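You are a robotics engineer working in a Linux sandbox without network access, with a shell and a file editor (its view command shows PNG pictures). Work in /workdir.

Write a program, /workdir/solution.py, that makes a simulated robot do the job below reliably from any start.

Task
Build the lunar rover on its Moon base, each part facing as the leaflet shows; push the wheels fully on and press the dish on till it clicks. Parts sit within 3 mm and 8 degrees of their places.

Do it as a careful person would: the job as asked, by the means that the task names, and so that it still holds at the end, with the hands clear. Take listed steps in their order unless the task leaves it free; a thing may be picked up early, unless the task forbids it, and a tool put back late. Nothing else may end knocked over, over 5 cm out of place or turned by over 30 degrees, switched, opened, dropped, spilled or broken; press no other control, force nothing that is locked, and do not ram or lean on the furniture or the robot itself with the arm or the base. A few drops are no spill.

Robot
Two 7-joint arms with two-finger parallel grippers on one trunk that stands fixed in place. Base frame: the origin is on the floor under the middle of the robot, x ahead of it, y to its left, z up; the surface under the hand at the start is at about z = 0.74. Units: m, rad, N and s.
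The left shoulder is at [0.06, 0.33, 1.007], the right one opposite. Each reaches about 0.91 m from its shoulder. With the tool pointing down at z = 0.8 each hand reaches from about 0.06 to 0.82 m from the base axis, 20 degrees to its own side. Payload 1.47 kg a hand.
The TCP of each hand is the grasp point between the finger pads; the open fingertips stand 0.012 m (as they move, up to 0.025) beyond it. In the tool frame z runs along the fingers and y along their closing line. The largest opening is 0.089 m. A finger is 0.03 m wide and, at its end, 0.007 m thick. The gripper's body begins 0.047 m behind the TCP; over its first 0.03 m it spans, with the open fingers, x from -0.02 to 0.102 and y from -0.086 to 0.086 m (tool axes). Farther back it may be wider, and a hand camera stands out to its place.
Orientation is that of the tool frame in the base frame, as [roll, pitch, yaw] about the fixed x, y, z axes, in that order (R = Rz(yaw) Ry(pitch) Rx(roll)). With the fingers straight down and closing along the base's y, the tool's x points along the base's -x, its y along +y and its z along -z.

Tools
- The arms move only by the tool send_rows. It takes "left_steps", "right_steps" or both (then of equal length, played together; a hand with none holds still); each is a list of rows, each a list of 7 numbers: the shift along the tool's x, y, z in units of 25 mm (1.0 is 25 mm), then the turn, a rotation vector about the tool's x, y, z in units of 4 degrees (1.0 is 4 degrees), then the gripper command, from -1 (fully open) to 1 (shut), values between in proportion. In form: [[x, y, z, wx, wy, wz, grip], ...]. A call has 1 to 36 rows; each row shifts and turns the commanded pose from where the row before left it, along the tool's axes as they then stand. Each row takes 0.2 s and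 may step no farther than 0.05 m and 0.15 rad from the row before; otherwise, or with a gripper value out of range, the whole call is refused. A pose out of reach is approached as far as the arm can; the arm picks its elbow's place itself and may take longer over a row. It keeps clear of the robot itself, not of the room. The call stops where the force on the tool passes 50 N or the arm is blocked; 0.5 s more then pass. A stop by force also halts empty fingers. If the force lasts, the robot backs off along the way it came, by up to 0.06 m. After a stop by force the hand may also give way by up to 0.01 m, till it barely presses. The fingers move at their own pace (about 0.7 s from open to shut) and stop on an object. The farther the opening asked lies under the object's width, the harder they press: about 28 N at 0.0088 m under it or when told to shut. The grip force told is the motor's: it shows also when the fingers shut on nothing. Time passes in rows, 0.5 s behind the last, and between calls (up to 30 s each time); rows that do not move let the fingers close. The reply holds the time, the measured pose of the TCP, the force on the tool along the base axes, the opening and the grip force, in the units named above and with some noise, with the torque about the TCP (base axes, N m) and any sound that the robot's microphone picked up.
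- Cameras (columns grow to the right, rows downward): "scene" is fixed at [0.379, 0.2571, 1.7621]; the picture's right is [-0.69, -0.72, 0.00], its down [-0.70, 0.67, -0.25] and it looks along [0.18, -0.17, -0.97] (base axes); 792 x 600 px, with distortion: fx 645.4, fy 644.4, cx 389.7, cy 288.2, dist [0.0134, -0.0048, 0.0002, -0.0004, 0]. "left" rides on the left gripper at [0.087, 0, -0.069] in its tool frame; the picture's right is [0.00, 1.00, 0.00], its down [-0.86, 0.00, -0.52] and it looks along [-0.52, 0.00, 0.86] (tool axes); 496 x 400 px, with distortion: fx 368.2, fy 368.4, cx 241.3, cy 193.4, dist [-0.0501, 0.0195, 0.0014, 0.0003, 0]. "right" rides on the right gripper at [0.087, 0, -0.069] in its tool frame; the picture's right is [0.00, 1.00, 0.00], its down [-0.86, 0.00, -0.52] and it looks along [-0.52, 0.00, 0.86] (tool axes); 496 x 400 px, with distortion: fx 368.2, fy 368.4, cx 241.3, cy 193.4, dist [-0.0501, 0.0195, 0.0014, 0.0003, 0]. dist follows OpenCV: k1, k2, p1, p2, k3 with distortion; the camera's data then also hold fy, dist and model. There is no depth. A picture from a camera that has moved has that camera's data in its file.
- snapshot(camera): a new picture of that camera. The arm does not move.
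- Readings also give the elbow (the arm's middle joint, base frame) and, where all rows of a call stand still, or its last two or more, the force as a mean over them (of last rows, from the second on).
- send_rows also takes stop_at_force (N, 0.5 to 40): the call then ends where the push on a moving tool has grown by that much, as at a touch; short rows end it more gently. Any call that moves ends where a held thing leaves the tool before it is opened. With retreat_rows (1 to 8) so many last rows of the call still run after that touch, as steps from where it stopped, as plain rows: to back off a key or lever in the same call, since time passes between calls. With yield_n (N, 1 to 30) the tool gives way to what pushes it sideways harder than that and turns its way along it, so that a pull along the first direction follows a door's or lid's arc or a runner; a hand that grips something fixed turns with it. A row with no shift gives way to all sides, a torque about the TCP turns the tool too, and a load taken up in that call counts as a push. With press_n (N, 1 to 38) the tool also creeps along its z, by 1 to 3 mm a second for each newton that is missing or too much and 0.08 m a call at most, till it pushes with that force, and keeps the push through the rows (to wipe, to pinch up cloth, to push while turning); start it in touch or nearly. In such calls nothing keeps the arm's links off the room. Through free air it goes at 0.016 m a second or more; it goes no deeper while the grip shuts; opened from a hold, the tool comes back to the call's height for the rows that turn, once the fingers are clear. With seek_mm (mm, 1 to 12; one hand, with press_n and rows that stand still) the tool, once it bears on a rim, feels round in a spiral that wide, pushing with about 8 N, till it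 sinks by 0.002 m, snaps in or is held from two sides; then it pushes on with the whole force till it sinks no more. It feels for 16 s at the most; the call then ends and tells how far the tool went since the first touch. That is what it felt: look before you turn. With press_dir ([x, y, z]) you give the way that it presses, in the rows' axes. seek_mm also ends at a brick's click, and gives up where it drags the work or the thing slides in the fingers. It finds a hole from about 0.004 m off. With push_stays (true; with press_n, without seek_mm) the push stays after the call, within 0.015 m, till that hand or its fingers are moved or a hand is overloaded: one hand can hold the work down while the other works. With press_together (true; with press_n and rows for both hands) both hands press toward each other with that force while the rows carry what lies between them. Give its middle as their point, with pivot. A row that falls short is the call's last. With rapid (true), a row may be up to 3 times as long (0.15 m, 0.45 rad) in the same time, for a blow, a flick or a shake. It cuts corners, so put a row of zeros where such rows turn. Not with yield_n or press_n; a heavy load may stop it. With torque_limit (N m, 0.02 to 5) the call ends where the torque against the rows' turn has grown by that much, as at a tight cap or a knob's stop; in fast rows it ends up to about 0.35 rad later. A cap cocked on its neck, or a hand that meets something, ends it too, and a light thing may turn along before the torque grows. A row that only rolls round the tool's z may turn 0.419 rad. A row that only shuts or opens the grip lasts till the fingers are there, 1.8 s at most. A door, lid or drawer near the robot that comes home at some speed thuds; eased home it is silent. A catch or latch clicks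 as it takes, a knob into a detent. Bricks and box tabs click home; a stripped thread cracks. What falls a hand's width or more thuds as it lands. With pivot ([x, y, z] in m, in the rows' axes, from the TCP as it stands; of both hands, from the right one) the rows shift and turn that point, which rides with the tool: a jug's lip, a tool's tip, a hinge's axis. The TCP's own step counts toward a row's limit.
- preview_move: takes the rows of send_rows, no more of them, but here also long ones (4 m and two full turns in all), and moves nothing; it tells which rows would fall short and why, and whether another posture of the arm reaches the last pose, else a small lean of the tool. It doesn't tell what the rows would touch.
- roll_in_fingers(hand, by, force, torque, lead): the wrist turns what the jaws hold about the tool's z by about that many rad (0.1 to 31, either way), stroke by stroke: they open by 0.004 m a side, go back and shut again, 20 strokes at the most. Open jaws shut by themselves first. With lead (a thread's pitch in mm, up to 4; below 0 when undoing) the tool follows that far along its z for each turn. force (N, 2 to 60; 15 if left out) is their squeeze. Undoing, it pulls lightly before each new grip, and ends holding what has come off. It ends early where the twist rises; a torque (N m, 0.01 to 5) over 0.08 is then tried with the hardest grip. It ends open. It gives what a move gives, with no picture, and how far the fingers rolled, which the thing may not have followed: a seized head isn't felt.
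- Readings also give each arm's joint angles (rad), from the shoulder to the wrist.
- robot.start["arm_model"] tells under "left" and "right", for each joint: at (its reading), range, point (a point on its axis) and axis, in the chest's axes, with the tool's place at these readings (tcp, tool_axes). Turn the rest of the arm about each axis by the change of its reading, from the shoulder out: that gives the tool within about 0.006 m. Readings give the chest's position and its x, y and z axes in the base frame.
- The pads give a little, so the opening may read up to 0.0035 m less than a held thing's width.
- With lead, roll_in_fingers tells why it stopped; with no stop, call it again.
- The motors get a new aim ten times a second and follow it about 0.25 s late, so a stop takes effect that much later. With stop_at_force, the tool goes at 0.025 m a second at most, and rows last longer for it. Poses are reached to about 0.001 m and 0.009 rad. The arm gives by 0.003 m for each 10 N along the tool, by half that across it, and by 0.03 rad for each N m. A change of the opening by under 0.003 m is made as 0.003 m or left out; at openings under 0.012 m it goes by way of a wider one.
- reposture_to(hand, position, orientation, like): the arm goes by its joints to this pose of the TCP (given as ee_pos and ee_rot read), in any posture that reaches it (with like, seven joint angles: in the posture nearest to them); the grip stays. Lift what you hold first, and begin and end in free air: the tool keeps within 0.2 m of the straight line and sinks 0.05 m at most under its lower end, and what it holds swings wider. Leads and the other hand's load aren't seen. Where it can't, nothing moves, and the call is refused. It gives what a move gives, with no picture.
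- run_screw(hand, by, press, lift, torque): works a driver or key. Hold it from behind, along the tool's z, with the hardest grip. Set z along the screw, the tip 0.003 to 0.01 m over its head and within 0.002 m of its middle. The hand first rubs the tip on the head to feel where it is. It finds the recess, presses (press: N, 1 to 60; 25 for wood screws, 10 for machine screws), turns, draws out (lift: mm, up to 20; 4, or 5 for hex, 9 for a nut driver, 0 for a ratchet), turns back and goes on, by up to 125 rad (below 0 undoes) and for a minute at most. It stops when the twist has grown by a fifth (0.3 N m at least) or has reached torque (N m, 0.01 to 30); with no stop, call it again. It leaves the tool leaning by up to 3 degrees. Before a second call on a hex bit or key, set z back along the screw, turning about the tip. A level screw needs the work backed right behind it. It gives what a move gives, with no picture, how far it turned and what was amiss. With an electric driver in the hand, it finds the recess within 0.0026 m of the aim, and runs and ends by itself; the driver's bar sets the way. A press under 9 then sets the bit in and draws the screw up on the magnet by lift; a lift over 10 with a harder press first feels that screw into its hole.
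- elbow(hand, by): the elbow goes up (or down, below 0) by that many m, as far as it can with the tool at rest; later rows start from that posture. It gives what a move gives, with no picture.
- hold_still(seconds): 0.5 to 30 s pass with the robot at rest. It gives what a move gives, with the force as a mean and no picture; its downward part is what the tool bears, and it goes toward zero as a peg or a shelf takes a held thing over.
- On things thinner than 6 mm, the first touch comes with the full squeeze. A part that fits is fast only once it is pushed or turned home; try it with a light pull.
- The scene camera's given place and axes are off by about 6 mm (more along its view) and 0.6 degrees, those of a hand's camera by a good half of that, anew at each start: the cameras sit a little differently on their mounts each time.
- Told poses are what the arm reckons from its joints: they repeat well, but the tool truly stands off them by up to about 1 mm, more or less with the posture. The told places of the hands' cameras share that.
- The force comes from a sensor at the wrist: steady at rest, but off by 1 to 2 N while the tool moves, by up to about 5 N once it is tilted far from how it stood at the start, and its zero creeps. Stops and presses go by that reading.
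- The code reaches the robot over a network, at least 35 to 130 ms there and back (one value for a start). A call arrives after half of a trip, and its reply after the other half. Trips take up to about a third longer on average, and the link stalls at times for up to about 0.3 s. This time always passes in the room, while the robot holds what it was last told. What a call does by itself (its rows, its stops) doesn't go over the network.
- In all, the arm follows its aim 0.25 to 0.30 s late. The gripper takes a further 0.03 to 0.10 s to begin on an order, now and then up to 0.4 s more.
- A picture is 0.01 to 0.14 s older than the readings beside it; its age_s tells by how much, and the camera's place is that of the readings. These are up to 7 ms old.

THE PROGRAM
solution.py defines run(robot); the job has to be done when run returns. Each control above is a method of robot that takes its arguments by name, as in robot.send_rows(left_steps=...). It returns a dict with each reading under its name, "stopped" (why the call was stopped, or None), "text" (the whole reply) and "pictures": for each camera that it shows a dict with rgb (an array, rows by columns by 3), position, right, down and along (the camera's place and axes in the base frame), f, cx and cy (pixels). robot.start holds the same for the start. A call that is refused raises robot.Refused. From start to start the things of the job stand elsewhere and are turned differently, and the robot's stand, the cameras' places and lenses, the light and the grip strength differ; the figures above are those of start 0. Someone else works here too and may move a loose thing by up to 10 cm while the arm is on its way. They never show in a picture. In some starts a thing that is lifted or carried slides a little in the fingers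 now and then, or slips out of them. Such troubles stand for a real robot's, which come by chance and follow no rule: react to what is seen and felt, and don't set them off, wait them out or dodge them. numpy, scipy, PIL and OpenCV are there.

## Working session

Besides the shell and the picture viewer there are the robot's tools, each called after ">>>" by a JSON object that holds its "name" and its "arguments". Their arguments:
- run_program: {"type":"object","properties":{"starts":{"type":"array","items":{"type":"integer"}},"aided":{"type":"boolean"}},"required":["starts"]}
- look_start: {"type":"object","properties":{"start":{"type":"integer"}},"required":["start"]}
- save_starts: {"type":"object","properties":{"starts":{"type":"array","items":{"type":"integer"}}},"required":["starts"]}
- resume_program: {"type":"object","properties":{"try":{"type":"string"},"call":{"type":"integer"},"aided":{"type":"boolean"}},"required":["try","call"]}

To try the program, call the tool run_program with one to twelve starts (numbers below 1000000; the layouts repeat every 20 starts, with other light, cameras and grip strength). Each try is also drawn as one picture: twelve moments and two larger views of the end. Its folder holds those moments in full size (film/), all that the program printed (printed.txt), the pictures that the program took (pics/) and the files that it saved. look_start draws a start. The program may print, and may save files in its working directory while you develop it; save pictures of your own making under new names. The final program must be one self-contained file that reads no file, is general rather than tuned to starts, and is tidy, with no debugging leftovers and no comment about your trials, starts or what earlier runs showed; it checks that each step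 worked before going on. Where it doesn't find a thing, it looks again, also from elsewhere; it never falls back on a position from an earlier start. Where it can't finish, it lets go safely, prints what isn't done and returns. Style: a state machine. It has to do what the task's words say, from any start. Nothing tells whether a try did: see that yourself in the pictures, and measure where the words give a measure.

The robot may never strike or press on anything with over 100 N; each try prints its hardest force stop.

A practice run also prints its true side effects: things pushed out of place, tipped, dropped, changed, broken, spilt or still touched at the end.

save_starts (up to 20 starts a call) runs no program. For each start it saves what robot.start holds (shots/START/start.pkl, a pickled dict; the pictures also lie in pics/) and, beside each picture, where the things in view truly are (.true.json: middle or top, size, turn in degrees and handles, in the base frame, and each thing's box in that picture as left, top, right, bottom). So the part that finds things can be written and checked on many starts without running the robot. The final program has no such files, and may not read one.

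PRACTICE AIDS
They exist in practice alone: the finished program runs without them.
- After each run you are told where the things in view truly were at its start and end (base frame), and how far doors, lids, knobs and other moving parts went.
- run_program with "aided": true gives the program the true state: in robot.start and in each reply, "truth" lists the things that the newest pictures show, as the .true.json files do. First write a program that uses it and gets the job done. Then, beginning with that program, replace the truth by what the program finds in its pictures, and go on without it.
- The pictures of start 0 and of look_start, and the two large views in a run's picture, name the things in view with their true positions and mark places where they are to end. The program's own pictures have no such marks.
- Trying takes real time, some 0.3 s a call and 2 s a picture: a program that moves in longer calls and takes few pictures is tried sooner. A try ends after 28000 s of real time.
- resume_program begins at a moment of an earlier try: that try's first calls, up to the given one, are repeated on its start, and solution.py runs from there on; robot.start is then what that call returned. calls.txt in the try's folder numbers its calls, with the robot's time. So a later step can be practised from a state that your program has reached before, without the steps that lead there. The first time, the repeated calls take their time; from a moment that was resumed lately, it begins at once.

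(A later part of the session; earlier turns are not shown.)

```bash
cd /workdir/dev; cat p6_arm.py p7_plan.py
```

```text
# ---------------------------------------------------------------- the arms

UPPER_ARM, FOREARM = 0.298, 0.351
GIVE = 0.3 * MM  # how far the arm gives for each newton
MAX_PRESS = 39  # N
HAND_BALLS = np.array([(0, 0, 0, 25), (0, 0, -40, 45), (0, 40, -85, 45), (0, -40, -85, 45), (80, 0, -70, 35),
                       (0, 0, -140, 50), (0, 0, -195, 50), (0, 0, -247, 55)]) * MM


def pointing(lean, spin):
    """The tool's axes when it is headed by spin and then leant from straight down by lean."""
    return rot(lean) @ rot(EZ * spin) @ DOWN


def lean_of(poses):
    axis = np.cross(-EZ, poses[..., :3, 2])
    return unit(axis) * np.arctan2(np.linalg.norm(axis, axis=-1), -poses[..., 2, 2])[..., None]


def spin_of(poses):
    upright = np.swapaxes(rot(lean_of(poses)), -1, -2) @ poses[..., :3, :3] @ DOWN
    return np.arctan2(upright[..., 1, 0], upright[..., 0, 0])


def corner(side, other, opposite):
    """The angle between two sides of a triangle."""
    return np.arccos(np.clip((side ** 2 + other ** 2 - opposite ** 2) / (2 * side * other), -1, 1))


class Arm:
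    """One arm with its gripper and camera. Rows are steps from the pose last asked for: that is aim."""

    def __init__(self, robot, name):
        self.robot, self.name, self.reply = robot, name, robot.start
        self.side = 1 if name == "left" else -1
        self.shoulder = np.array([0.06, 0.33 * self.side, self.reply["chest position"][2]])
        self.aim = self.home = self.tool
        self.parking = frame((0.42, 0.43 * self.side, 1.04), pointing((0, 0, 0), np.pi))
        self.grip = -1.0
        self.eye = np.eye(4)
        self.zero = np.zeros(3)  # what the wrist read before its last touch

    def read(self, what):
        return np.array(self.reply[f"{self.name}_{what}"], float)

    @property
    def tool(self):
        return frame(self.read("ee_pos"), Rotation.from_euler("xyz", self.read("ee_rot")).as_matrix())

    @property
    def opening(self):
        return float(self.read("opening"))

    @property
    def force(self):
        return self.read("wrist_force")

    def wrist(self, poses):
        """Where the wrist is for these tool poses, seen from the shoulder."""
        along = poses[..., :3, 2]
        back = self.shoulder - (poses[..., :3, 3] - 0.247 * along)
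        return 0.076 * unit(back - np.sum(back * along, -1, keepdims=True) * along) - back

    def balls(self, pose):
        """Hand and forearm at a tool pose, as balls: their middles and radii."""
        wrist = self.wrist(pose)
        out, angle = unit(wrist), corner(UPPER_ARM, np.linalg.norm(wrist), FOREARM)
        elbow = UPPER_ARM * (np.cos(angle) * out + np.sin(angle) * unit(EZ - out[2] * out))
        return (np.r_[apply(pose, HAND_BALLS[:, :3]), self.shoulder + np.linspace(wrist, elbow, 6)],
                np.r_[HAND_BALLS[:, 3], np.full(6, 0.06)])

    def posture(self, poses):
        """For tool poses: how far the wrist is from the shoulder, its roll from one stop, and the spin for that."""
        out = self.wrist(poses)
        bearing = np.arctan2(out[..., 1], out[..., 0])
        roll = (self.side * (spin_of(poses) - bearing)) % (2 * np.pi)
        return np.linalg.norm(out, axis=-1), roll, bearing + self.side * roll

    def joints(self, pose, spin):
        """Roughly the joint angles that give a tool pose with the elbow up."""
        wrist = self.wrist(pose)
        reach, bearing = np.linalg.norm(wrist), np.arctan2(wrist[1], wrist[0])
        shoulder = np.arccos(wrist[2] / reach) - corner(UPPER_ARM, reach, FOREARM) - 10.2 * DEG
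        elbow = 202.9 * DEG - corner(UPPER_ARM, FOREARM, reach)
        lean = np.arcsin(pose[:2, 2] @ unit(wrist[:2]))
        return np.array([-self.side * bearing, shoulder, 0, elbow, 0, np.pi - shoulder - elbow - lean,
                         self.side * (spin - bearing) - np.pi])

    @property
    def spin(self):
        """The tool's heading, with the whole turns that the wrist has made."""
        _, roll, spin = self.posture(self.aim)
        turns = round((self.read("joint angles")[6] + np.pi - roll) / (2 * np.pi))
        return spin + self.side * 2 * np.pi * turns

    def row(self, start, end):
        twist = twist_of(inverse(start) @ end)
        return [*(twist[:3] / 0.025).tolist(), *(twist[3:] / (4 * DEG)).tolist(), self.grip]

    def arrive(self, reply, goal):
        """Takes in the reply to a move; tells whether the tool got to its goal."""
        self.reply = reply
        distance, angle = gap_between(goal, self.tool)
        arrived = not reply["stopped"] and distance < 4 * MM and angle < 2.5 * DEG
        self.aim = goal @ nudge(twist_of(inverse(goal) @ self.tool) * (0.5 if arrived else 1.0))
        return arrived

    def send(self, poses, **options):
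        """Goes through the poses, a row to each; tells whether it got to the last."""
        for first in range(0, len(poses), 36):
            chain = [self.aim] + poses[first:first + 36]
            rows = [self.row(start, end) for start, end in zip(chain, chain[1:])]
            if not self.arrive(self.robot.send_rows(**{f"{self.name}_steps": rows}, **options), chain[-1]):
                return False
        return True

    def path(self, start, goals, pace=0.035):
        """Poses in straight lines through the goals, turning the way round that the wrist allows."""
        poses, spin = [], self.spin if start is self.aim else self.posture(start)[2]
        for goal in goals:
            turn = wrap(spin_of(goal) - spin)
            if abs(turn) > 10 * DEG:
                turn = self.posture(goal)[2] - spin
            shift, lean = goal[:3, 3] - start[:3, 3], lean_of(goal) - lean_of(start)
            count = int(max(np.linalg.norm(shift) / pace, (abs(turn) + np.linalg.norm(lean)) / 0.145)) + 1
            for share in np.arange(1, count + 1) / count:
                axes = pointing(lean_of(start) + share * lean, spin + share * turn)
                poses.append(frame(start[:3, 3] + share * shift, axes))
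            poses.append(goal)
            start, spin = goal, spin + turn
        return poses

    def glide(self, *goals, pace=0.035, **options):
        return self.send(self.path(self.aim, goals, pace), **options)

    def swing(self, goal):
        """Goes through free air in short stages by the joints, so that the elbow stays up."""
        poses = self.path(self.aim, [goal], pace=0.01)
        spins = np.unwrap([self.spin, *spin_of(np.array(poses))])[1:]
        stages = int(gap_between(self.aim, goal)[0] / 0.13) + 1
        for k in np.arange(1, stages + 1) * len(poses) // stages - 1:
            angles = Rotation.from_matrix(poses[k][:3, :3]).as_euler("xyz")
            try:
                reply = self.robot.reposture_to(hand=self.name, position=poses[k][:3, 3].tolist(),
                                                orientation=angles.tolist(),
                                                like=self.joints(poses[k], spins[k]).tolist())
            except self.robot.Refused:
                return self.glide(goal)
            if not self.arrive(reply, poses[k]) and reply["stopped"]:
                return False
        return self.send([goal])

    def settle(self, goal):
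        """Takes out the last millimetre by what the arm reads."""
        for _ in range(2):
            distance, angle = gap_between(goal, self.tool)
            if distance > 0.6 * MM or angle > 0.7 * DEG:
                self.aim = self.tool
                self.send([goal])

    def touch(self, goal):
        """Comes straight down on something that should be met at the goal; tells whether it is felt there."""
        self.glide(shifted(goal, EZ * (self.aim[2, 3] - goal[2, 3])))
        self.zero = self.force
        self.glide(shifted(goal, EZ * 2 * MM), pace=0.003, stop_at_force=2)
        for _ in range(9):
            if self.force[2] - self.zero[2] > 0.9:
                return self.tool[2, 3] - goal[2, 3] < 5 * MM
            self.send([shifted(self.aim, -EZ * 0.7 * MM)])
        return False

        """The fingers go that far apart with the next rows; 0 grips."""
        self.grip = float(np.clip(1 - 2 * opening / OPEN, -1, 1))

    def spread(self, opening):
        self.set_grip(opening)
        self.send([self.aim])

    def look(self):
        self.reply = self.robot.hold_still(seconds=0.5)
        picture = self.robot.snapshot(camera=self.name)["pictures"][self.name]
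        return View(picture, self.read("ee_pos"), self.opening, self.eye)

    def viewpoint(self, target, distance, roll, slant):
        """The tool pose whose camera looks at the target from that far, slant off straight down."""
        out = np.array(target) - self.shoulder
        heading = np.arctan2(out[1], out[0]) + self.side * roll
        camera = rot(EZ * heading) @ rot(EY * (CAMERA_PITCH - slant)) @ DOWN @ MOUNT[:3, :3]
        return frame(target - distance * camera[:, 2], camera) @ inverse(MOUNT)


def push(arms, shifts, rows=1):
    """Shifts several hands at once; tells whether a click was heard."""
    steps = {f"{arm.name}_steps": [arm.row(arm.tool, shifted(arm.tool, shift / rows))] * rows
             for arm, shift in zip(arms, shifts)}
    reply = arms[0].robot.send_rows(**steps)
    for arm in arms:
        arm.reply = reply
        arm.aim = arm.tool
    return any(sound in str(reply.get("heard")) for sound in ("click", "snap"))


def press_down(holder, presser):
    """Presses harder step by step until it clicks, the holder keeping the balance; tells whether it clicked."""
    arms, lowest, clicked = (holder, presser), presser.tool[2, 3] - 7 * MM, False
    for _ in range(50):
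        hold, load = (arm.force - arm.zero for arm in arms)
        if clicked or load[2] > MAX_PRESS or presser.tool[2, 3] < lowest:
            break
        steps = np.clip((0.6 * load[2] + 3.5 - hold[2]) * GIVE, -0.5 * MM, MM), 0.7 * MM * (hold[2] > 0.5 * load[2])
        clicked = push(arms, [force * (1, 1, 0) * GIVE / 4 - EZ * step for force, step in zip((hold, load), steps)])
    push(arms, [EZ * (arm.force - arm.zero)[2] * GIVE for arm in arms], rows=8)
    push(arms, [EZ * 0.024] * 2, rows=8)
    return clicked
# ---------------------------------------------------------------- grips and their planning

# Where each part can be held: closing axis, middle of the grip (mm), width (mm), and a cost.
HOLDS = {
    "chassis": [(EX, (0, -6, 30), 84.8, 0)],
    "wheel": [(EY, (0, 0, 0), 53.4, 0), (EX, (0, 0, 20), 17.2, 4)],
    "fender": [(EX, (12.8, 0, 26.5), 40.4, 0), (EY, (-1, 0, 23), 21.8, 1)],
    "seat": [(EY, (0, 14.2, 40), 5.6, 0), (EY, (0, 0.2, 14.2), 33.4, 1), (EX, (0, 14, 36), 33.4, 2)],
    "console": [(EY, (0, 0, 34), 15.6, 0), (EX, (0, 0, 34), 27.5, 0.5)],
    "camera": [(EX, (0, 2, 32), 15.4, 0), (EY, (0, -3.5, 30), 34.4, 2)],
    "mast": [(EY, (0, 0, 28), 11.8, 0)],
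    "dish": [(EY, (0, 0, 29), 12, 0), (EY, (0, 0, 19.5), 54, 12)],
}
SPREAD = 5 * MM  # how far each finger stands off a part before the grip
RELEASE = 3.5 * MM  # and after it
MAX_STRETCH = 0.63
MAX_COST = 40
HAND_GAP = 0.04  # the least room between the two arms


@dataclass(eq=False)
class Grip:
    """The tool's pose in a part's axes, the width held, and how poor a grip that is."""
    pose: np.ndarray
    width: float
    cost: float

    def opening(self, gap):
        return min(max(self.width + 2 * gap, 0.014), OPEN)


def box_distance(points, low, high):
    return np.linalg.norm(np.maximum(np.maximum(low - points, points - high), 0), axis=1).min(initial=1.0)


@lru_cache(64)
def hand_boxes(width, opening):
    """The room that the hand takes while it comes in open and shuts: boxes in the tool's axes, for y > 0."""
    tip, inner, outer = finger_reach(width) + MM, width / 2, opening / 2
    return np.array([[(-0.016, inner, -0.050), (0.016, outer + 0.008, tip)],
                     [(-0.009, inner, -0.050), (0.009, outer + 0.016, tip - 0.012)],
                     [(-0.020, inner, -0.050), (0.020, outer + 0.038, tip - 0.045)],
                     [(-0.048, 0, -0.300), (0.045, 0.075, -0.042)],
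                     [(0.045, 0, -0.100), (0.106, 0.025, -0.046)]])


@lru_cache(64)
def hand_corners(width, opening):
    boxes = hand_boxes(width, opening)
    corners = np.concatenate([boxes[:, ends, (0, 1, 2)] for ends in product((0, 1), repeat=3)])
    return np.r_[corners, corners * (1, -1, 1)]


@lru_cache(None)
def grips(kind):
    """All the ways to hold a part: the fingers leant about the closing axis, shifted, deep or shallow."""
    found = []
    for (axis, middle, width, cost), sign, lean in product(HOLDS[kind], (1, -1), np.arange(-180, 180, 10)):
        closing, width = sign * axis, width * MM
        along = rot(closing * lean * DEG) @ -EZ
        axes = np.array([np.cross(closing, along), closing, along]).T
        local = (SHAPES[kind].cloud - np.array(middle) * MM) @ axes
        wider = local[np.abs(local[:, 1]) > width / 2 + 0.6 * MM] / MM
        for depth, shift in product((4, 7, 10, 13), (0, -7, 7, -11, 11)):
            if local[:, 2].min() / MM < depth - 62 and kind != "chassis":
                continue
            if np.any((np.abs(wider[:, 0] - shift) < 17) & (np.abs(wider[:, 2] - depth + 18) < 20)):
                continue
            tcp = np.array(middle) * MM + axes @ (shift * MM, 0, depth * MM - finger_reach(width))
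            weakness = max(0, 10 - depth) ** 2 / 12 + shift ** 2 / 70
            found.append(Grip(frame(tcp, axes), width, cost + weakness))
    return found


class Room:
    """What the hand must keep clear of: the things seen, the table, and whatever stands behind them."""

    def __init__(self, things, extent):
        self.cloud = np.concatenate([np.zeros((0, 3))] + [thing.cloud for thing in things])
        self.backs = np.array([(np.cos(angle), np.sin(angle), -0.55) for angle in (0, 15 * DEG)])
        self.limits = (extent[:, :2] @ self.backs[:, :2].T).max(0) + 0.025 + self.backs[:, 2] * TABLE
        self.floor = FLOORS[1]

    def around(self, points, radius=0.15):
        """The part of the room round something that stands at these points."""
        room = copy(self)
        room.cloud = self.cloud[np.linalg.norm(self.cloud[:, :2] - points.mean(0)[:2], axis=1) < radius]
        room.floor = min(self.floor, points[:, 2].min())
        return room

    def clearance(self, tool, width, opening):
        lowest = apply(tool, hand_corners(width, opening))[:, 2].min()
        points = apply(inverse(tool), self.cloud[self.cloud[:, 2] > lowest - 6 * MM])
        points[:, 1] = np.abs(points[:, 1])
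        return min(lowest - self.floor, *(box_distance(points, *box) for box in hand_boxes(width, opening)))

    def overhang(self, tool):
        """How far the hand's camera stands out over where nothing has been looked at."""
        return max(0.0, (self.backs @ apply(tool, (0.105, 0, -0.05)) - self.limits).max())

    def top_along(self, start, end, radius):
        """The height of the tallest thing within radius of a line."""
        way, points = (end - start)[:2], self.cloud[:, :2] - start[:2]
        share = np.clip(points @ way / max(way @ way, 1e-9), 0, 1)
        near = np.linalg.norm(points - share[:, None] * way, axis=1) < radius
        return self.cloud[near, 2].max(initial=TABLE + 0.03)


def strain(arm, tools):
    """How hard these tool poses are for an arm; infinite where it can't take them."""
    def beyond(values, scale):
        return (np.maximum(values, 0) / scale) ** 2

    lean = np.arccos(np.clip(-tools[..., 2, 2], -1, 1)) / DEG
    cost = np.full(lean.shape, np.inf)
    upright = lean < 52
    if upright.any():
        tools, lean = tools[upright], lean[upright]
        stretch, roll, _ = arm.posture(tools)
        from_stop = np.minimum(roll, 2 * np.pi - roll) / DEG
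        radius = np.linalg.norm(arm.wrist(tools)[:, :2], axis=1)
        x, y = np.moveaxis(tools[:, :2, :3] @ HAND_BALLS[:, :3].T + tools[:, :2, 3:], 1, 0)
        possible = (stretch < MAX_STRETCH) & (radius > 0.17) & ((y * arm.side).min(1) > -0.24) & (y.min(1) > -0.51)
        cost[upright] = np.where(possible, 0, np.inf) + (
            lean / 10 + beyond(lean, 25) + beyond(stretch - 0.59, 0.02) + beyond(0.26 - radius, 0.02)
            + beyond(0.27 - x.min(1), 0.015) + beyond(25 - from_stop, 12) + beyond(8 - from_stop, 3))
    return cost


class Site:
    """One end of a move: the poses that a part has or may take there, and what they cost with each grip."""

    def __init__(self, arm, kind, pose, room, gap, options, watch=None):
        self.room, self.gap, self.options = room.around(Thing(kind, pose).cloud), gap, options
        self.poses = pose @ symmetries(kind)
        self.tools = self.poses @ np.array([grip.pose for grip in options])[:, None]
        corners = np.array([hand_corners(grip.width, grip.opening(gap)).T for grip in options])
        lowest = (self.tools[..., 2, :3] @ corners).min(-1) + self.tools[..., 2, 3]
        self.costs = np.full(lowest.shape, np.inf)
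        self.costs[lowest > self.room.floor + MM] = strain(arm, self.tools[lowest > self.room.floor + MM])
        if watch is not None:
            seen = self.tools[..., :2, 3] + 0.05 * self.tools[..., :2, 0]
            self.costs += np.linalg.norm(seen - watch[:2], axis=-1) / 0.04
        self.bounds, self.chosen = self.costs.min(1), {}

    def best(self, index):
        """The least cost of a grip here, and the part's pose for it."""
        if index not in self.chosen:
            grip, least, pose = self.options[index], MAX_COST, None
            for k in np.argsort(self.costs[index]):
                if self.costs[index, k] >= least:
                    break
                tool = self.tools[index, k]
                clear = self.room.clearance(tool, grip.width, grip.opening(self.gap)) / MM
                cost = self.costs[index, k] + max(0, 5 - clear) ** 2 / 2.5 + self.room.overhang(tool) / 0.004
                if clear > 1 and cost < least:
                    least, pose = cost, self.poses[k]
            self.bounds[index], self.chosen[index] = np.inf if pose is None else least, pose
        return self.bounds[index], self.chosen[index]

    def usable(self):
        return any(self.best(index)[0] < MAX_COST / 2 for index in np.argsort(self.bounds))


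@dataclass(eq=False)
class Move:
    """A part taken by one arm with one grip from one pose to another."""
    arm: Arm
    thing: Thing
    grip: Grip
    start: np.ndarray
    end: np.ndarray
    cost: float


def best_move(sources, targets, limit=MAX_COST):
    """The cheapest move from one of the sources (arm, part and site) to that arm's target site, or None."""
    move, limit = None, min(limit, MAX_COST)
    for arm, thing, source in sources:
        own, target = np.array([grip.cost for grip in source.options]), targets[arm]
        bounds = own + source.bounds + target.bounds
        for index in np.argsort(bounds):
            if bounds[index] >= limit:
                break
            picking, start = source.best(index)
            if own[index] + picking + target.bounds[index] < limit:
                placing, end = target.best(index)
                if own[index] + picking + placing < limit:
                    limit = own[index] + picking + placing
                    move = Move(arm, thing, source.options[index], start, end, limit)
    return move


def touches(arm, point, room):
    """The best tool poses that set the shut fingertips on a point from above, each with its cost."""
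    room, found = room.around(point[None]), []
    for spin, axis, lean in product(range(0, 360, 20), (EX, EY), range(-40, 41, 10)):
        axes = rot(EZ * spin * DEG) @ DOWN @ rot(axis * lean * DEG)
        edge = np.r_[-np.sign(axes[2, :2].round(3)) * (0.014, 0.007), finger_reach(0)]
        tool = frame(point - axes @ edge, axes)
        cost = strain(arm, tool[None])[0] + room.overhang(tool) / 0.004
        if cost < np.inf and (lean or axis is EX) and room.clearance(shifted(tool, EZ * 8 * MM), 0, 0) > 3 * MM:
            found.append((cost, tool))
    return sorted(found, key=lambda touch: touch[0])[:120]


def separation(balls, others):
    return (np.linalg.norm(balls[0][:, None] - others[0], axis=2) - balls[1][:, None] - others[1]).min()


def passes(arm, goal, others, gap):
    """Whether an arm keeps that gap to the other arm's balls all the way from its parking place to a goal."""
    return all(separation(arm.balls(pose), others) > gap for pose in arm.path(arm.parking, [goal]))


def best_pair(arms, points, room):
    """The cheapest way for two arms to touch a point each, one after the other: its cost and the tool poses."""
    options = [[(cost, tool, arm.balls(tool)) for cost, tool in touches(arm, point, room)]
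               for arm, point in zip(arms, points)]
    pairs = [(one[0] + other[0] + (max(0, 0.07 - separation(one[2], other[2])) / 0.012) ** 2, one, other)
             for one, other in product(*options)]
    for cost, one, other in sorted(pairs, key=lambda pair: pair[0])[:1500]:
        if separation(one[2], other[2]) > HAND_GAP and passes(arms[1], shifted(other[1], EZ * 0.03), one[2], HAND_GAP):
            return cost, (one[1], other[1])
    return np.inf, None


def lookout(arm, target, distance, slant, room, others=None, roll=0):
    """The easiest tool pose for a look at a target, clear of the other arm's balls; None if there is none."""
    options = list(product(np.arange(15, 350, 10) * DEG, (0, 6, 12)))
    tools = np.array([arm.viewpoint(target, distance, turn, (slant - less) * DEG) for turn, less in options])
    costs = strain(arm, tools) + [abs(turn - roll) + less / 3 for turn, less in options]
    for k in np.argsort(costs):
        if costs[k] < np.inf and not room.overhang(tools[k]) and (not others or passes(arm, tools[k], others, 0.06)):
            return tools[k]
    return None
```

```bash
cd /workdir/dev; cat p5_find.py tail.py
```

```text
# ---------------------------------------------------------------- finding the parts

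CELL, LAYER = 2.5 * MM, 6 * MM
GRID = np.stack(np.meshgrid(np.arange(0.22, 0.92, CELL), np.arange(-0.6, 0.7, CELL), 0, indexing="ij"), -1)[:, :, 0]
MARGIN = 62  # cells round the grid, for the largest part to lie on
STANDING = (4, 4, 0.1, 0.1, 0.1, 5)  # slack of a thing that stands on a known floor: mm and degrees
ANY_WAY = (3, 3, 3, 6, 6, 6)  # and of one that may lie askew
SURE = dict.fromkeys(SHAPES, 0.35) | {"seat": 0.28, "mast": 0.17}  # the least score of a part from near by
LIKELY = 0.13  # the least score of something worth a closer look


def likeness(thing, view, others, slack=STANDING, **search):
    """Fits a thing where it lies; gives its pose, how well edges and paints agree, and how much of it shows."""
    pose, support = locate_in(frame(thing.middle), thing, view, slack, others, **search)
    agreement, shown = painted(thing.shape, pose, view, others)
    return pose, support * (0.3 + 0.7 * agreement), shown


def from_above(shape, pose):
    """The edges and faces of a shape near the origin that show from straight above."""
    picture = {"rgb": np.zeros((400, 400, 3)), "f": 1000, "cx": 200, "cy": 200, "right": EY, "down": EX, "along": -EZ}
    view = View(picture, EZ, OPEN, np.eye(4))
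    local, nothing = inverse(frame(EZ, view.pose[:3, :3])) @ pose, np.zeros((0, 3, 3))
    spacing = max(2.0, np.ptp(shape.cloud, axis=0).max() / MM / 28)
    return Trace(shape, local, view, nothing, spacing), Skin(shape, local, view, nothing)


def cells_of(points):
    return np.rint((points[..., :2] - GRID[0, 0, :2]) / CELL).astype(np.int32)


def footprint(things):
    """The cells that these things cover."""
    mask = np.zeros(GRID.shape[:2], np.uint8)
    for thing in things:
        cv2.fillConvexPoly(mask, cv2.convexHull(cells_of(thing.cloud)[:, ::-1]), 1)
    return mask > 0


def upright(thing):
    """Whether a part stands the way that it goes on the rover."""
    return abs(thing.pose[2, 0]) < 0.2 if thing.kind == "wheel" else thing.pose[2, 2] > 0.97


def overlap(thing, other):
    """Whether two things are too near for both to be there."""
    return np.linalg.norm(np.r_[thing.cloud, [thing.middle]][:, :2] - other.middle[:2], axis=1).min() < 6 * MM


def credit(thing, doubts):
    """Less than 1 by the number of times that such a part couldn't be taken from there."""
    return 0.8 ** sum(doubt.kind == thing.kind and overlap(thing, doubt) for doubt in doubts)


class Overview:
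    """What several views show together: maps of the table's edges and paints, layer by layer."""

    def __init__(self, views):
        self.views, self.layers = views, {}
        self.stacks = []
        for view in views:
            turn = int(round(np.arctan2(view.pose[0, 0], view.pose[1, 0]) * 8 / np.pi))
            edges = [blur(item, 1) for item in np.roll(view.edges, turn, 0)]
            self.stacks.append(np.array([*edges, *view.paints, view.wood, np.ones_like(view.free)]) * view.free)

    def layer(self, index):
        """Edges in eight directions, the six paints and the wood, at that many layers over the trays' floor."""
        if index not in self.layers:
            total = 0
            for view, stack in zip(self.views, self.stacks):
                coarse = view.project(GRID[::4, ::4] + (1.5 * CELL, 1.5 * CELL, FLOORS[1] + index * LAYER))
                pixels = cv2.resize(coarse.astype(np.float32), GRID.shape[1::-1])
                total = total + np.array([cv2.remap(item, pixels, None, cv2.INTER_LINEAR) for item in stack])
            self.layers[index] = np.pad(total[:-1] / (total[-1] + 0.3), ((0, 0), (MARGIN, MARGIN), (MARGIN, MARGIN)))
        return self.layers[index]

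    def correlate(self, points, channels, weights, corner, size):
        """For each cell of a window, the weighted mean of the maps at these points round it."""
        total = np.zeros(size, np.float32)
        cells = np.rint(points / (CELL, CELL, LAYER)).astype(int) + (*(corner + MARGIN), 0)
        for (x, y, z), channel, weight in zip(cells, channels, weights / weights.sum()):
            cv2.scaleAdd(self.layer(z)[channel, x:x + size[0], y:y + size[1]], weight, total, total)
        return total

    def candidates(self, model, floor, region, count):
        """Where a thing may lie on a floor the way that the model does, each place with its likeliest turns."""
        rest = shifted(model.pose, -model.middle * (1, 1, 0))
        trace, skin = from_above(model.shape, rest)
        period = 360 // np.sum(symmetries(model.kind)[:, :3, :3] @ rest[2, :3] @ rest[2, :3] > 0.999)
        yaws = np.arange(0, period, 4 if model.kind in ("base", "chassis") else 15) * DEG
        across, few = np.arctan2(trace.normal[:, 1], trace.normal[:, 0]), slice(None, None, len(skin.points) // 40 + 1)
        cells = np.argwhere(region)
        corner, size = window = cells.min(0), np.ptp(cells, axis=0) + 1
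        lengthwise, scores = np.cos(2 * across) > 0, []
        for yaw in yaws:
            pose = planar(0, 0, floor - FLOORS[1], yaw) @ rest
            directions = np.rint((across - yaw) * 8 / np.pi).astype(int) % 8
            one, other = (self.correlate(apply(pose, trace.points[half]), directions[half], trace.weight[half], *window)
                          for half in (lengthwise, ~lengthwise))
            paints = self.correlate(apply(pose, skin.points[few]), 8 + skin.paints[few], skin.weight[few], *window)
            scores.append(np.sqrt(one * other) * (0.15 + 0.85 * paints))
        scores = np.array(scores) * region[corner[0]:corner[0] + size[0], corner[1]:corner[1] + size[1]]
        best, found = scores.max(0), []
        peaks = np.argwhere((best == cv2.dilate(best, np.ones((11, 11), np.uint8))) & (best > 0))
        for peak in peaks[np.argsort(-best[tuple(peaks.T)])[:count]]:
            low = np.maximum(peak - 4, 0)
            near = scores[:, low[0]:peak[0] + 5, low[1]:peak[1] + 5]
            tops = near.max((1, 2))
            for k in np.flatnonzero(tops >= np.max([np.roll(tops, 1), np.roll(tops, -1)], 0).clip(0.8 * tops.max())):
                cell = corner + low + np.unravel_index(np.argmax(near[k]), near[k].shape)
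                pose = planar(*GRID[tuple(cell)][:2], floor, yaws[k]) @ rest
                found.append((tops[k], Thing(model.kind, pose, model.shape)))
        return found

    def facing(self, point, radius):
        """The views that show what lies round a point, the best first."""
        ring = point + np.r_[circle(radius, 0, 2, 8), np.zeros((1, 3))]
        shown = [view.shows(ring[None]).mean() - 0.1 * np.linalg.norm(view.project(point) / view.size - 0.5)
                 for view in self.views]
        return [self.views[k] for k in np.argsort(shown)[::-1] if shown[k] > 0.45]

    def weigh(self, thing, others):
        """Fits a thing in every view that shows it, sets it to their mean and gives its score."""
        size = np.ptp(thing.shape.cloud, axis=0).max()
        fits = [likeness(thing, view, others, reach=4) for view in self.facing(thing.middle, size / 3)]
        if not fits:
            return 0.0
        poses, scores, shown = map(np.array, zip(*fits))
        weights = shown * (scores + 0.1)
        middle = frame(thing.middle)
        twists = [twist_of(inverse(middle) @ pose @ inverse(thing.pose) @ middle) for pose in poses]
        thing.pose = middle @ nudge(np.average(twists, 0, weights + 1e-9)) @ inverse(middle) @ thing.pose
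        return weights @ scores / (weights.sum() + 0.05)

    @cached_property
    def wood(self):
        """The cells of the table's bare top."""
        return blur(self.layer(-1)[-1, MARGIN:-MARGIN, MARGIN:-MARGIN], 2) > 0.05

    @cached_property
    def table(self):
        """The cells of the table and of what lies on it, short of what stands at its back."""
        cells = np.uint8(cv2.morphologyEx(np.uint8(self.wood), cv2.MORPH_OPEN, np.ones((3, 3), np.uint8)))
        return (np.cumsum(cells[::-1], 0)[::-1] > 3) & (np.cumsum(cells.mean(1) > 0.3) > 3)[:, None]

    def spots(self):
        """Roomy places on the bare table, those that both arms reach best first."""
        bare = self.wood & self.table & (np.cumsum(self.table, 0) * CELL > 0.045)  # its front face looks like its top
        room = cv2.distanceTransform(np.pad(np.uint8(bare), 1), cv2.DIST_L2, 5)[1:-1, 1:-1] * CELL
        spots = GRID[::4, ::4][room[::4, ::4] > 0.036] + EZ * TABLE
        return spots[np.argsort(np.hypot(spots[:, 0], np.abs(spots[:, 1]) + 0.33))]

    def on_table(self, thing):
        """Whether a thing stands on the table's own top rather than in a tray."""
        foot = thing.cloud[thing.cloud[:, 2] < thing.cloud[:, 2].min() + 5 * MM]
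        ring = circle(np.linalg.norm(foot - foot.mean(0), axis=1).max() + 6 * MM, 0, 2, 24) + foot.mean(0)
        shown = [view.shows(ring[None])[0] * ~hidden(apply(inverse(view.pose), ring), view.blockers([thing]))
                 for view in self.views]
        wood = [lookup(view.wood, view.project(ring[None]))[0] for view in self.views]
        return np.sum(np.multiply(shown, wood)) > 0.15 * np.sum(shown)

    def trust(self, thing, doubts):
        """How likely it is beforehand that a thing lies there like that."""
        cell = tuple(np.clip(cells_of(thing.middle), 0, np.array(GRID.shape[:2]) - 1))
        return (1.0 if upright(thing) else 0.7) * (1.0 if self.table[cell] else 0.6) * credit(thing, doubts)

    def search(self, models, floors, count, known, doubts):
        """Up to that many things that lie like one of the models, each on one of the floors (height and cells)."""
        trials = [trial for model in models for floor, region in floors if region.any()
                  for trial in self.candidates(model, floor, region, count + 5)]
        trials.sort(key=lambda trial: -trial[0] * self.trust(trial[1], doubts) ** 2)
        places = []
        while trials and len(places) < count + 3:
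            first = trials[0][1]
            rivals = sorted((trial for trial in trials if overlap(first, trial[1])), key=lambda trial: -trial[0])
            trials = [trial for trial in trials[1:] if trial not in rivals]
            weighed = [(np.sqrt(score * self.weigh(thing, known)), thing)
                       for score, thing in rivals[:5] if score > 0.7 * rivals[0][0]]
            places.append(max(weighed, key=lambda trial: trial[0] * (1.0 if upright(trial[1]) else 0.95)))
        found = []
        for score, thing in sorted(places, key=lambda trial: -trial[0] * self.trust(trial[1], doubts)):
            if score > LIKELY and len(found) < count and not any(overlap(thing, other) for other in found):
                found.append(thing)
        return found

    def loose_parts(self, wanted, standing, doubts):
        """Finds so many parts of each kind; they may have fallen on the base or the chassis that stand there."""
        found = []
        for kind in ("chassis", "wheel", "fender", "seat", "dish", "camera", "console", "mast"):
            if not wanted[kind]:
                continue
            free, floors = ~footprint(standing[2:] + found), []
            for carrier, top in reversed(list(zip(standing, (15 * MM, 33.7 * MM)))):
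                floors.append((carrier.pose[2, 3] + top, free & footprint([carrier])))
                free &= ~footprint([carrier])
            models = [Thing(kind, rest) for rest in rests(kind)]
            for thing in self.search(models, floors + [(FLOORS[1], free)], wanted[kind], standing + found, doubts):
                if thing.cloud[:, 2].min() < FLOORS[1] + 3 * MM:
                    floor = FLOORS[not self.on_table(thing)]
                    thing.pose = shifted(thing.pose, EZ * (floor - thing.cloud[:, 2].min()))
                found.append(thing)
        return found


def nearest_like(kind, pose, other):
    """Of the poses in which a part looks the same, the one turned least from another."""
    return min(pose @ symmetries(kind), key=lambda like: gap_between(like, other)[1])


def half_turn(thing):
    about = frame(thing.middle)
    return Thing(thing.kind, about @ planar(0, 0, 0, np.pi) @ inverse(about) @ thing.pose)


def closer_look(thing, view, others):
    """The pose and score of a part from near by; it may also lie the other way round, or leaning."""
    search = {"reach": 30, "turns": (-6, -3, 0, 3, 6)}
    pose, score, _ = likeness(thing, view, others, **search)
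    for option, slack, margin in ((half_turn(thing), STANDING, 1.15), (Thing(thing.kind, pose), ANY_WAY, 1.3)):
        other, better, _ = likeness(option, view, others, slack, **search)
        if better > margin * score:
            pose, score = other, better
    return nearest_like(thing.kind, pose, thing.pose), score


def seen_in_place(thing, views, others):
    """Fits a part near its place to the views: its pose, its support, and how much of it shows at best."""
    starts = [thing.pose] + [locate(thing.shape, thing.pose, view, ANY_WAY, others)[0] for view in views]
    fits = [refine(thing.shape, start, views, (2, 2, 2, 3, 3, 3), others) for start in starts]
    if thing.kind == "console":
        fits.append(refine(thing.shape, half_turn(thing).pose, views, (2, 2, 2, 3, 3, 3), others))
    pose, support = max(fits, key=lambda fit: fit[1] * (1.1 if fit is fits[0] else 1.0))
    return pose, support, max(painted(thing.shape, thing.pose, view, others)[1] for view in views)
# ---- dev: logging and checkpoints
import pickle,time,os,sys
np.set_printoptions(suppress=True,linewidth=220)
LOG={'views':[],'fits':[],'states':[]}; CK={}; _F=None
def log(*a):
    global _F
    _F=_F or open('dev.txt','w'); print(*a,file=_F,flush=True)
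def tw(T): t=twist_of(T); return '%s %s'%((t[:3]*1e3).round(1),(t[3:]/DEG).round(1))
class Spy:
    def __init__(s,r): s.r=r; s.start=r.start; s.Refused=r.Refused; s.n=0; s.pic=0; s.last=r.start
    def __getattr__(s,k):
        f=getattr(s.r,k)
        def g(**a):
            s.n+=1
            try: r=f(**a)
            except s.Refused as e: log('   #%d REFUSED'%s.n,k,str(e)[:200]); raise
            s.last=r
            if k=='snapshot': s.pic+=1
            if k=='hold_still' and r.get('heard'): log('   heard',r['heard'])
            if k=='reposture_to':
                h=a['hand']; j=np.array(r[h+'_joint angles']); extra={x:y for x,y in r.items() if not x.startswith(('left','right','chest')) and x not in('text','clock','pictures','truth') and not x.startswith('stop')}
                if VERBOSE or r['stopped'] or extra or abs(j[2])>.5: log('   #%d t%.1f'%(s.n,r['clock']),'repost',h[0],r[h+'_ee_pos'],'err',((np.array(r[h+'_ee_pos'])-a['position'])*1e3).round(1),j.round(2),'like',np.round(a['like'],2),r['stopped'] or '',extra or '')
            if k=='send_rows':
                h='left' if 'left_steps' in a else 'right'; o={x:y for x,y in a.items() if 'steps' not in x}
                extra={x:y for x,y in r.items() if not x.startswith(('left','right','chest')) and x not in('text','clock','pictures','truth') and not x.startswith('stop')}
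                if r['stopped'] or extra or VERBOSE or 'press_n' in o or sys._getframe(3).f_code.co_name in('insert','touch'): log('   #%d t%.0f'%(s.n,r['clock']),h[0],len(a[h+'_steps']),{x:y for x,y in o.items() if x!='press_dir'} or '',r[h+'_ee_pos'],'F',r[h+'_wrist_force'],'o',r[h+'_opening'],(r['stopped'] or '').replace('the force on the tool changed by as much as was asked','force').split(';')[0][:120],extra or '')
            return r
        return g
VERBOSE=False
_look=Arm.look
def look(s):
    v=_look(s); v.truth=s.robot.last.get('truth') or []; v.id=len(LOG['views'])
    if isinstance(v.truth,dict): v.truth=v.truth.get('things',[])
    LOG['views'].append(dict(cam=s.name,pic=s.robot.pic,tool=v.tool,opening=v.opening,eye=s.eye,truth=v.truth,focal=v.focal,centre=v.centre,dist=v.dist,clock=s.reply['clock'],joints=s.read('joint angles')))
    return v
Arm.look=look
_locate=locate
def locate(shape,pose,view,slack,others=(),**k):
    p,q=_locate(shape,pose,view,slack,others,**k)
    who=sys._getframe(1).f_code.co_name
    if who=='locate_in': who=sys._getframe(2).f_code.co_name
    if who not in QUIET:
        log('   v%d %s sup %.2f moved'%(view.id,who,q),tw(inverse(pose)@p))
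        LOG['fits'].append(dict(view=view.id,who=who,shape={k:v for k,v in shape.__dict__.items() if k not in('cloud','specks')},pose=p,prior=pose,support=q,others=[(t.kind,t.pose) for t in others]))
    return p,q
QUIET=('likeness','seen_in_place','<listcomp>')
_send=Arm.send
def send(s,poses,**o):
    ok=_send(s,poses,**o)
    if not ok and not s.reply['stopped'] and not o: log('   SHORT',s.name,tw(inverse(poses[-1])@s.tool),s.read('joint angles'),s.reply['text'][-300:])
    return ok
Arm.send=send
def dump(b):
    rs=[(a,a.robot,a.reply) for a in b.arms]
    for a,_,r in rs: a.robot=None; a.reply={k:v for k,v in r.items() if k!='pictures'}
    def enc(o,memo):
        if id(o) in memo: return ('ref',id(o))
        if type(o).__name__ in('Builder','Arm','Thing','Place','Move','Grip'):
            memo[id(o)]=1; return ('obj',id(o),type(o).__name__,{k:enc(v,memo) for k,v in o.__dict__.items()})
        if isinstance(o,Spy): return ('robot',)
        if isinstance(o,(tuple,)) and any(type(v).__name__ in('Arm','Thing','Place') for v in o): return ('list',[enc(v,memo) for v in o])
        if isinstance(o,Shape):
            for k,v in SHAPES.items():
                if v is o: return ('shape',k)
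            return ('noshape',)
        if isinstance(o,list): return ('list',[enc(v,memo) for v in o])
        if isinstance(o,dict): return ('dict',{k:enc(v,memo) for k,v in o.items()})
        return ('val',o)
    d=pickle.dumps(enc(b,{}))
    for a,r,p in rs: a.robot=r; a.reply=p
    return d
def load(d,robot):
    memo={}
    def dec(e):
        if e[0]=='ref': return memo[e[1]]
        if e[0]=='shape': return SHAPES[e[1]]
        if e[0]=='robot': return robot
        if e[0]=='noshape': return None
        if e[0]=='obj':
            o=memo[e[1]]=object.__new__(globals()[e[2]]); o.__dict__.update({k:dec(v) for k,v in e[3].items()}); return o
        if e[0]=='list': return [dec(v) for v in e[1]]
        if e[0]=='dict': return {k:dec(v) for k,v in e[1].items()}
        return e[1]
    old=dec(pickle.loads(d)); b=Builder(robot); b.__dict__.update(old.__dict__)
    for a in b.arms: a.robot=robot
    return b
RESUME=None; STOP=None; HOOK=None
def run(robot):
    spy=Spy(robot); t0=time.time()
    if RESUME:
        name,d=pickle.load(open('/workdir/runs/%s/ck.pkl'%RESUME[0],'rb'))[RESUME[1]]
        b=load(d,spy); state=getattr(b,name); spy.n=RESUME[1]
    else: b=Builder(spy); state=b.survey
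    try:
        if HOOK: state=HOOK(b,state)
        while state:
            n=state.__name__
            try: CK[spy.n]=(n,dump(b))
            except Exception as e: log('dump failed',e)
            if STOP and STOP(b,n): break
            m=b.move; extra=''
            if n=='approach': extra='%s %s cost %.1f w%.0f lean %.0f/%.0f roll %.0f/%.0f'%(m.arm.name,(m.thing.pose[:3,3]*1e3).round(),m.cost,m.grip.width*1e3,*[np.linalg.norm(lean_of(p@m.grip.pose))/DEG for p in(m.start,m.end)],*[m.arm.posture(p@m.grip.pose)[1]/DEG for p in(m.start,m.end)])
            if n=='release': extra='off '+tw(inverse(b.tool_for(0)@b.held)@m.arm.tool@b.held)
            log('#%d t%.0f r%.0f'%(spy.n,spy.last.get('clock',0) or 0,time.time()-t0),n.upper(),b.place.kind if b.place else '',extra)
            try: state=state()
            except robot.Refused as refusal:
                again=b.survey if b.held is None else b.put_aside
                state=None if state==b.finish else b.setback(f"refused: {refusal}",again)
            if n=='survey': log('   base',tw(b.base.pose),' '.join('%s(%.0f,%.0f,%.0f)%s'%(t.kind[:4],*t.middle*1e3,'' if upright(t) else '!') for t in b.loose))
    finally:
        pickle.dump(LOG,open('log.pkl','wb')); pickle.dump(CK,open('ck.pkl','wb'))
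        print('real %.0f s, calls %d, pics %d'%(time.time()-t0,spy.n,spy.pic))

_sb=Builder.setback
def setback(b,reason,state):
    log('!! SETBACK',reason); return _sb(b,reason,state)
Builder.setback=setback
_judge=Builder.judge
def judge(b,place,pose,support):
    e=b.error(place,pose); _judge(b,place,pose,support); log('   judge',place.kind,'short %.1f aside %.1f turn %.1f sup %.2f'%(e[0]*1e3,e[1]*1e3,e[2]/DEG,support),place.done)
Builder.judge=judge

_cl=closer_look
def closer_look(thing,view,others):
    p,q=_cl(thing,view,others); log('   v%d closer %s score %.2f moved'%(view.id,thing.kind,q),tw(inverse(thing.pose)@p))
    LOG['fits'].append(dict(view=view.id,who='closer',shape={k:v for k,v in thing.shape.__dict__.items() if k not in('cloud','specks')},pose=p,prior=thing.pose,support=q,others=[(t.kind,t.pose) for t in others]))
    return p,q
_sip=seen_in_place
def seen_in_place(thing,views,others):
    p,q,sh=_sip(thing,views,others); log('   v%s inplace %s sup %.2f shown %.2f moved'%([v.id for v in views],thing.kind,q,sh),tw(inverse(thing.pose)@p))
    for v in views: LOG['fits'].append(dict(view=v.id,who='inplace',shape={k:v for k,v in thing.shape.__dict__.items() if k not in('cloud','specks')},pose=p,prior=thing.pose,support=q,others=[(t.kind,t.pose) for t in others]))
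    return p,q,sh
_push=push
def push(arms,shifts,rows=1):
    c=_push(arms,shifts,rows); log('   push',[(a.force-a.zero).round(1).tolist() for a in arms],[round(a.tool[2,3]*1e3,1) for a in arms],arms[0].reply.get('heard') or '',arms[0].reply['stopped'] or ''); return c
```

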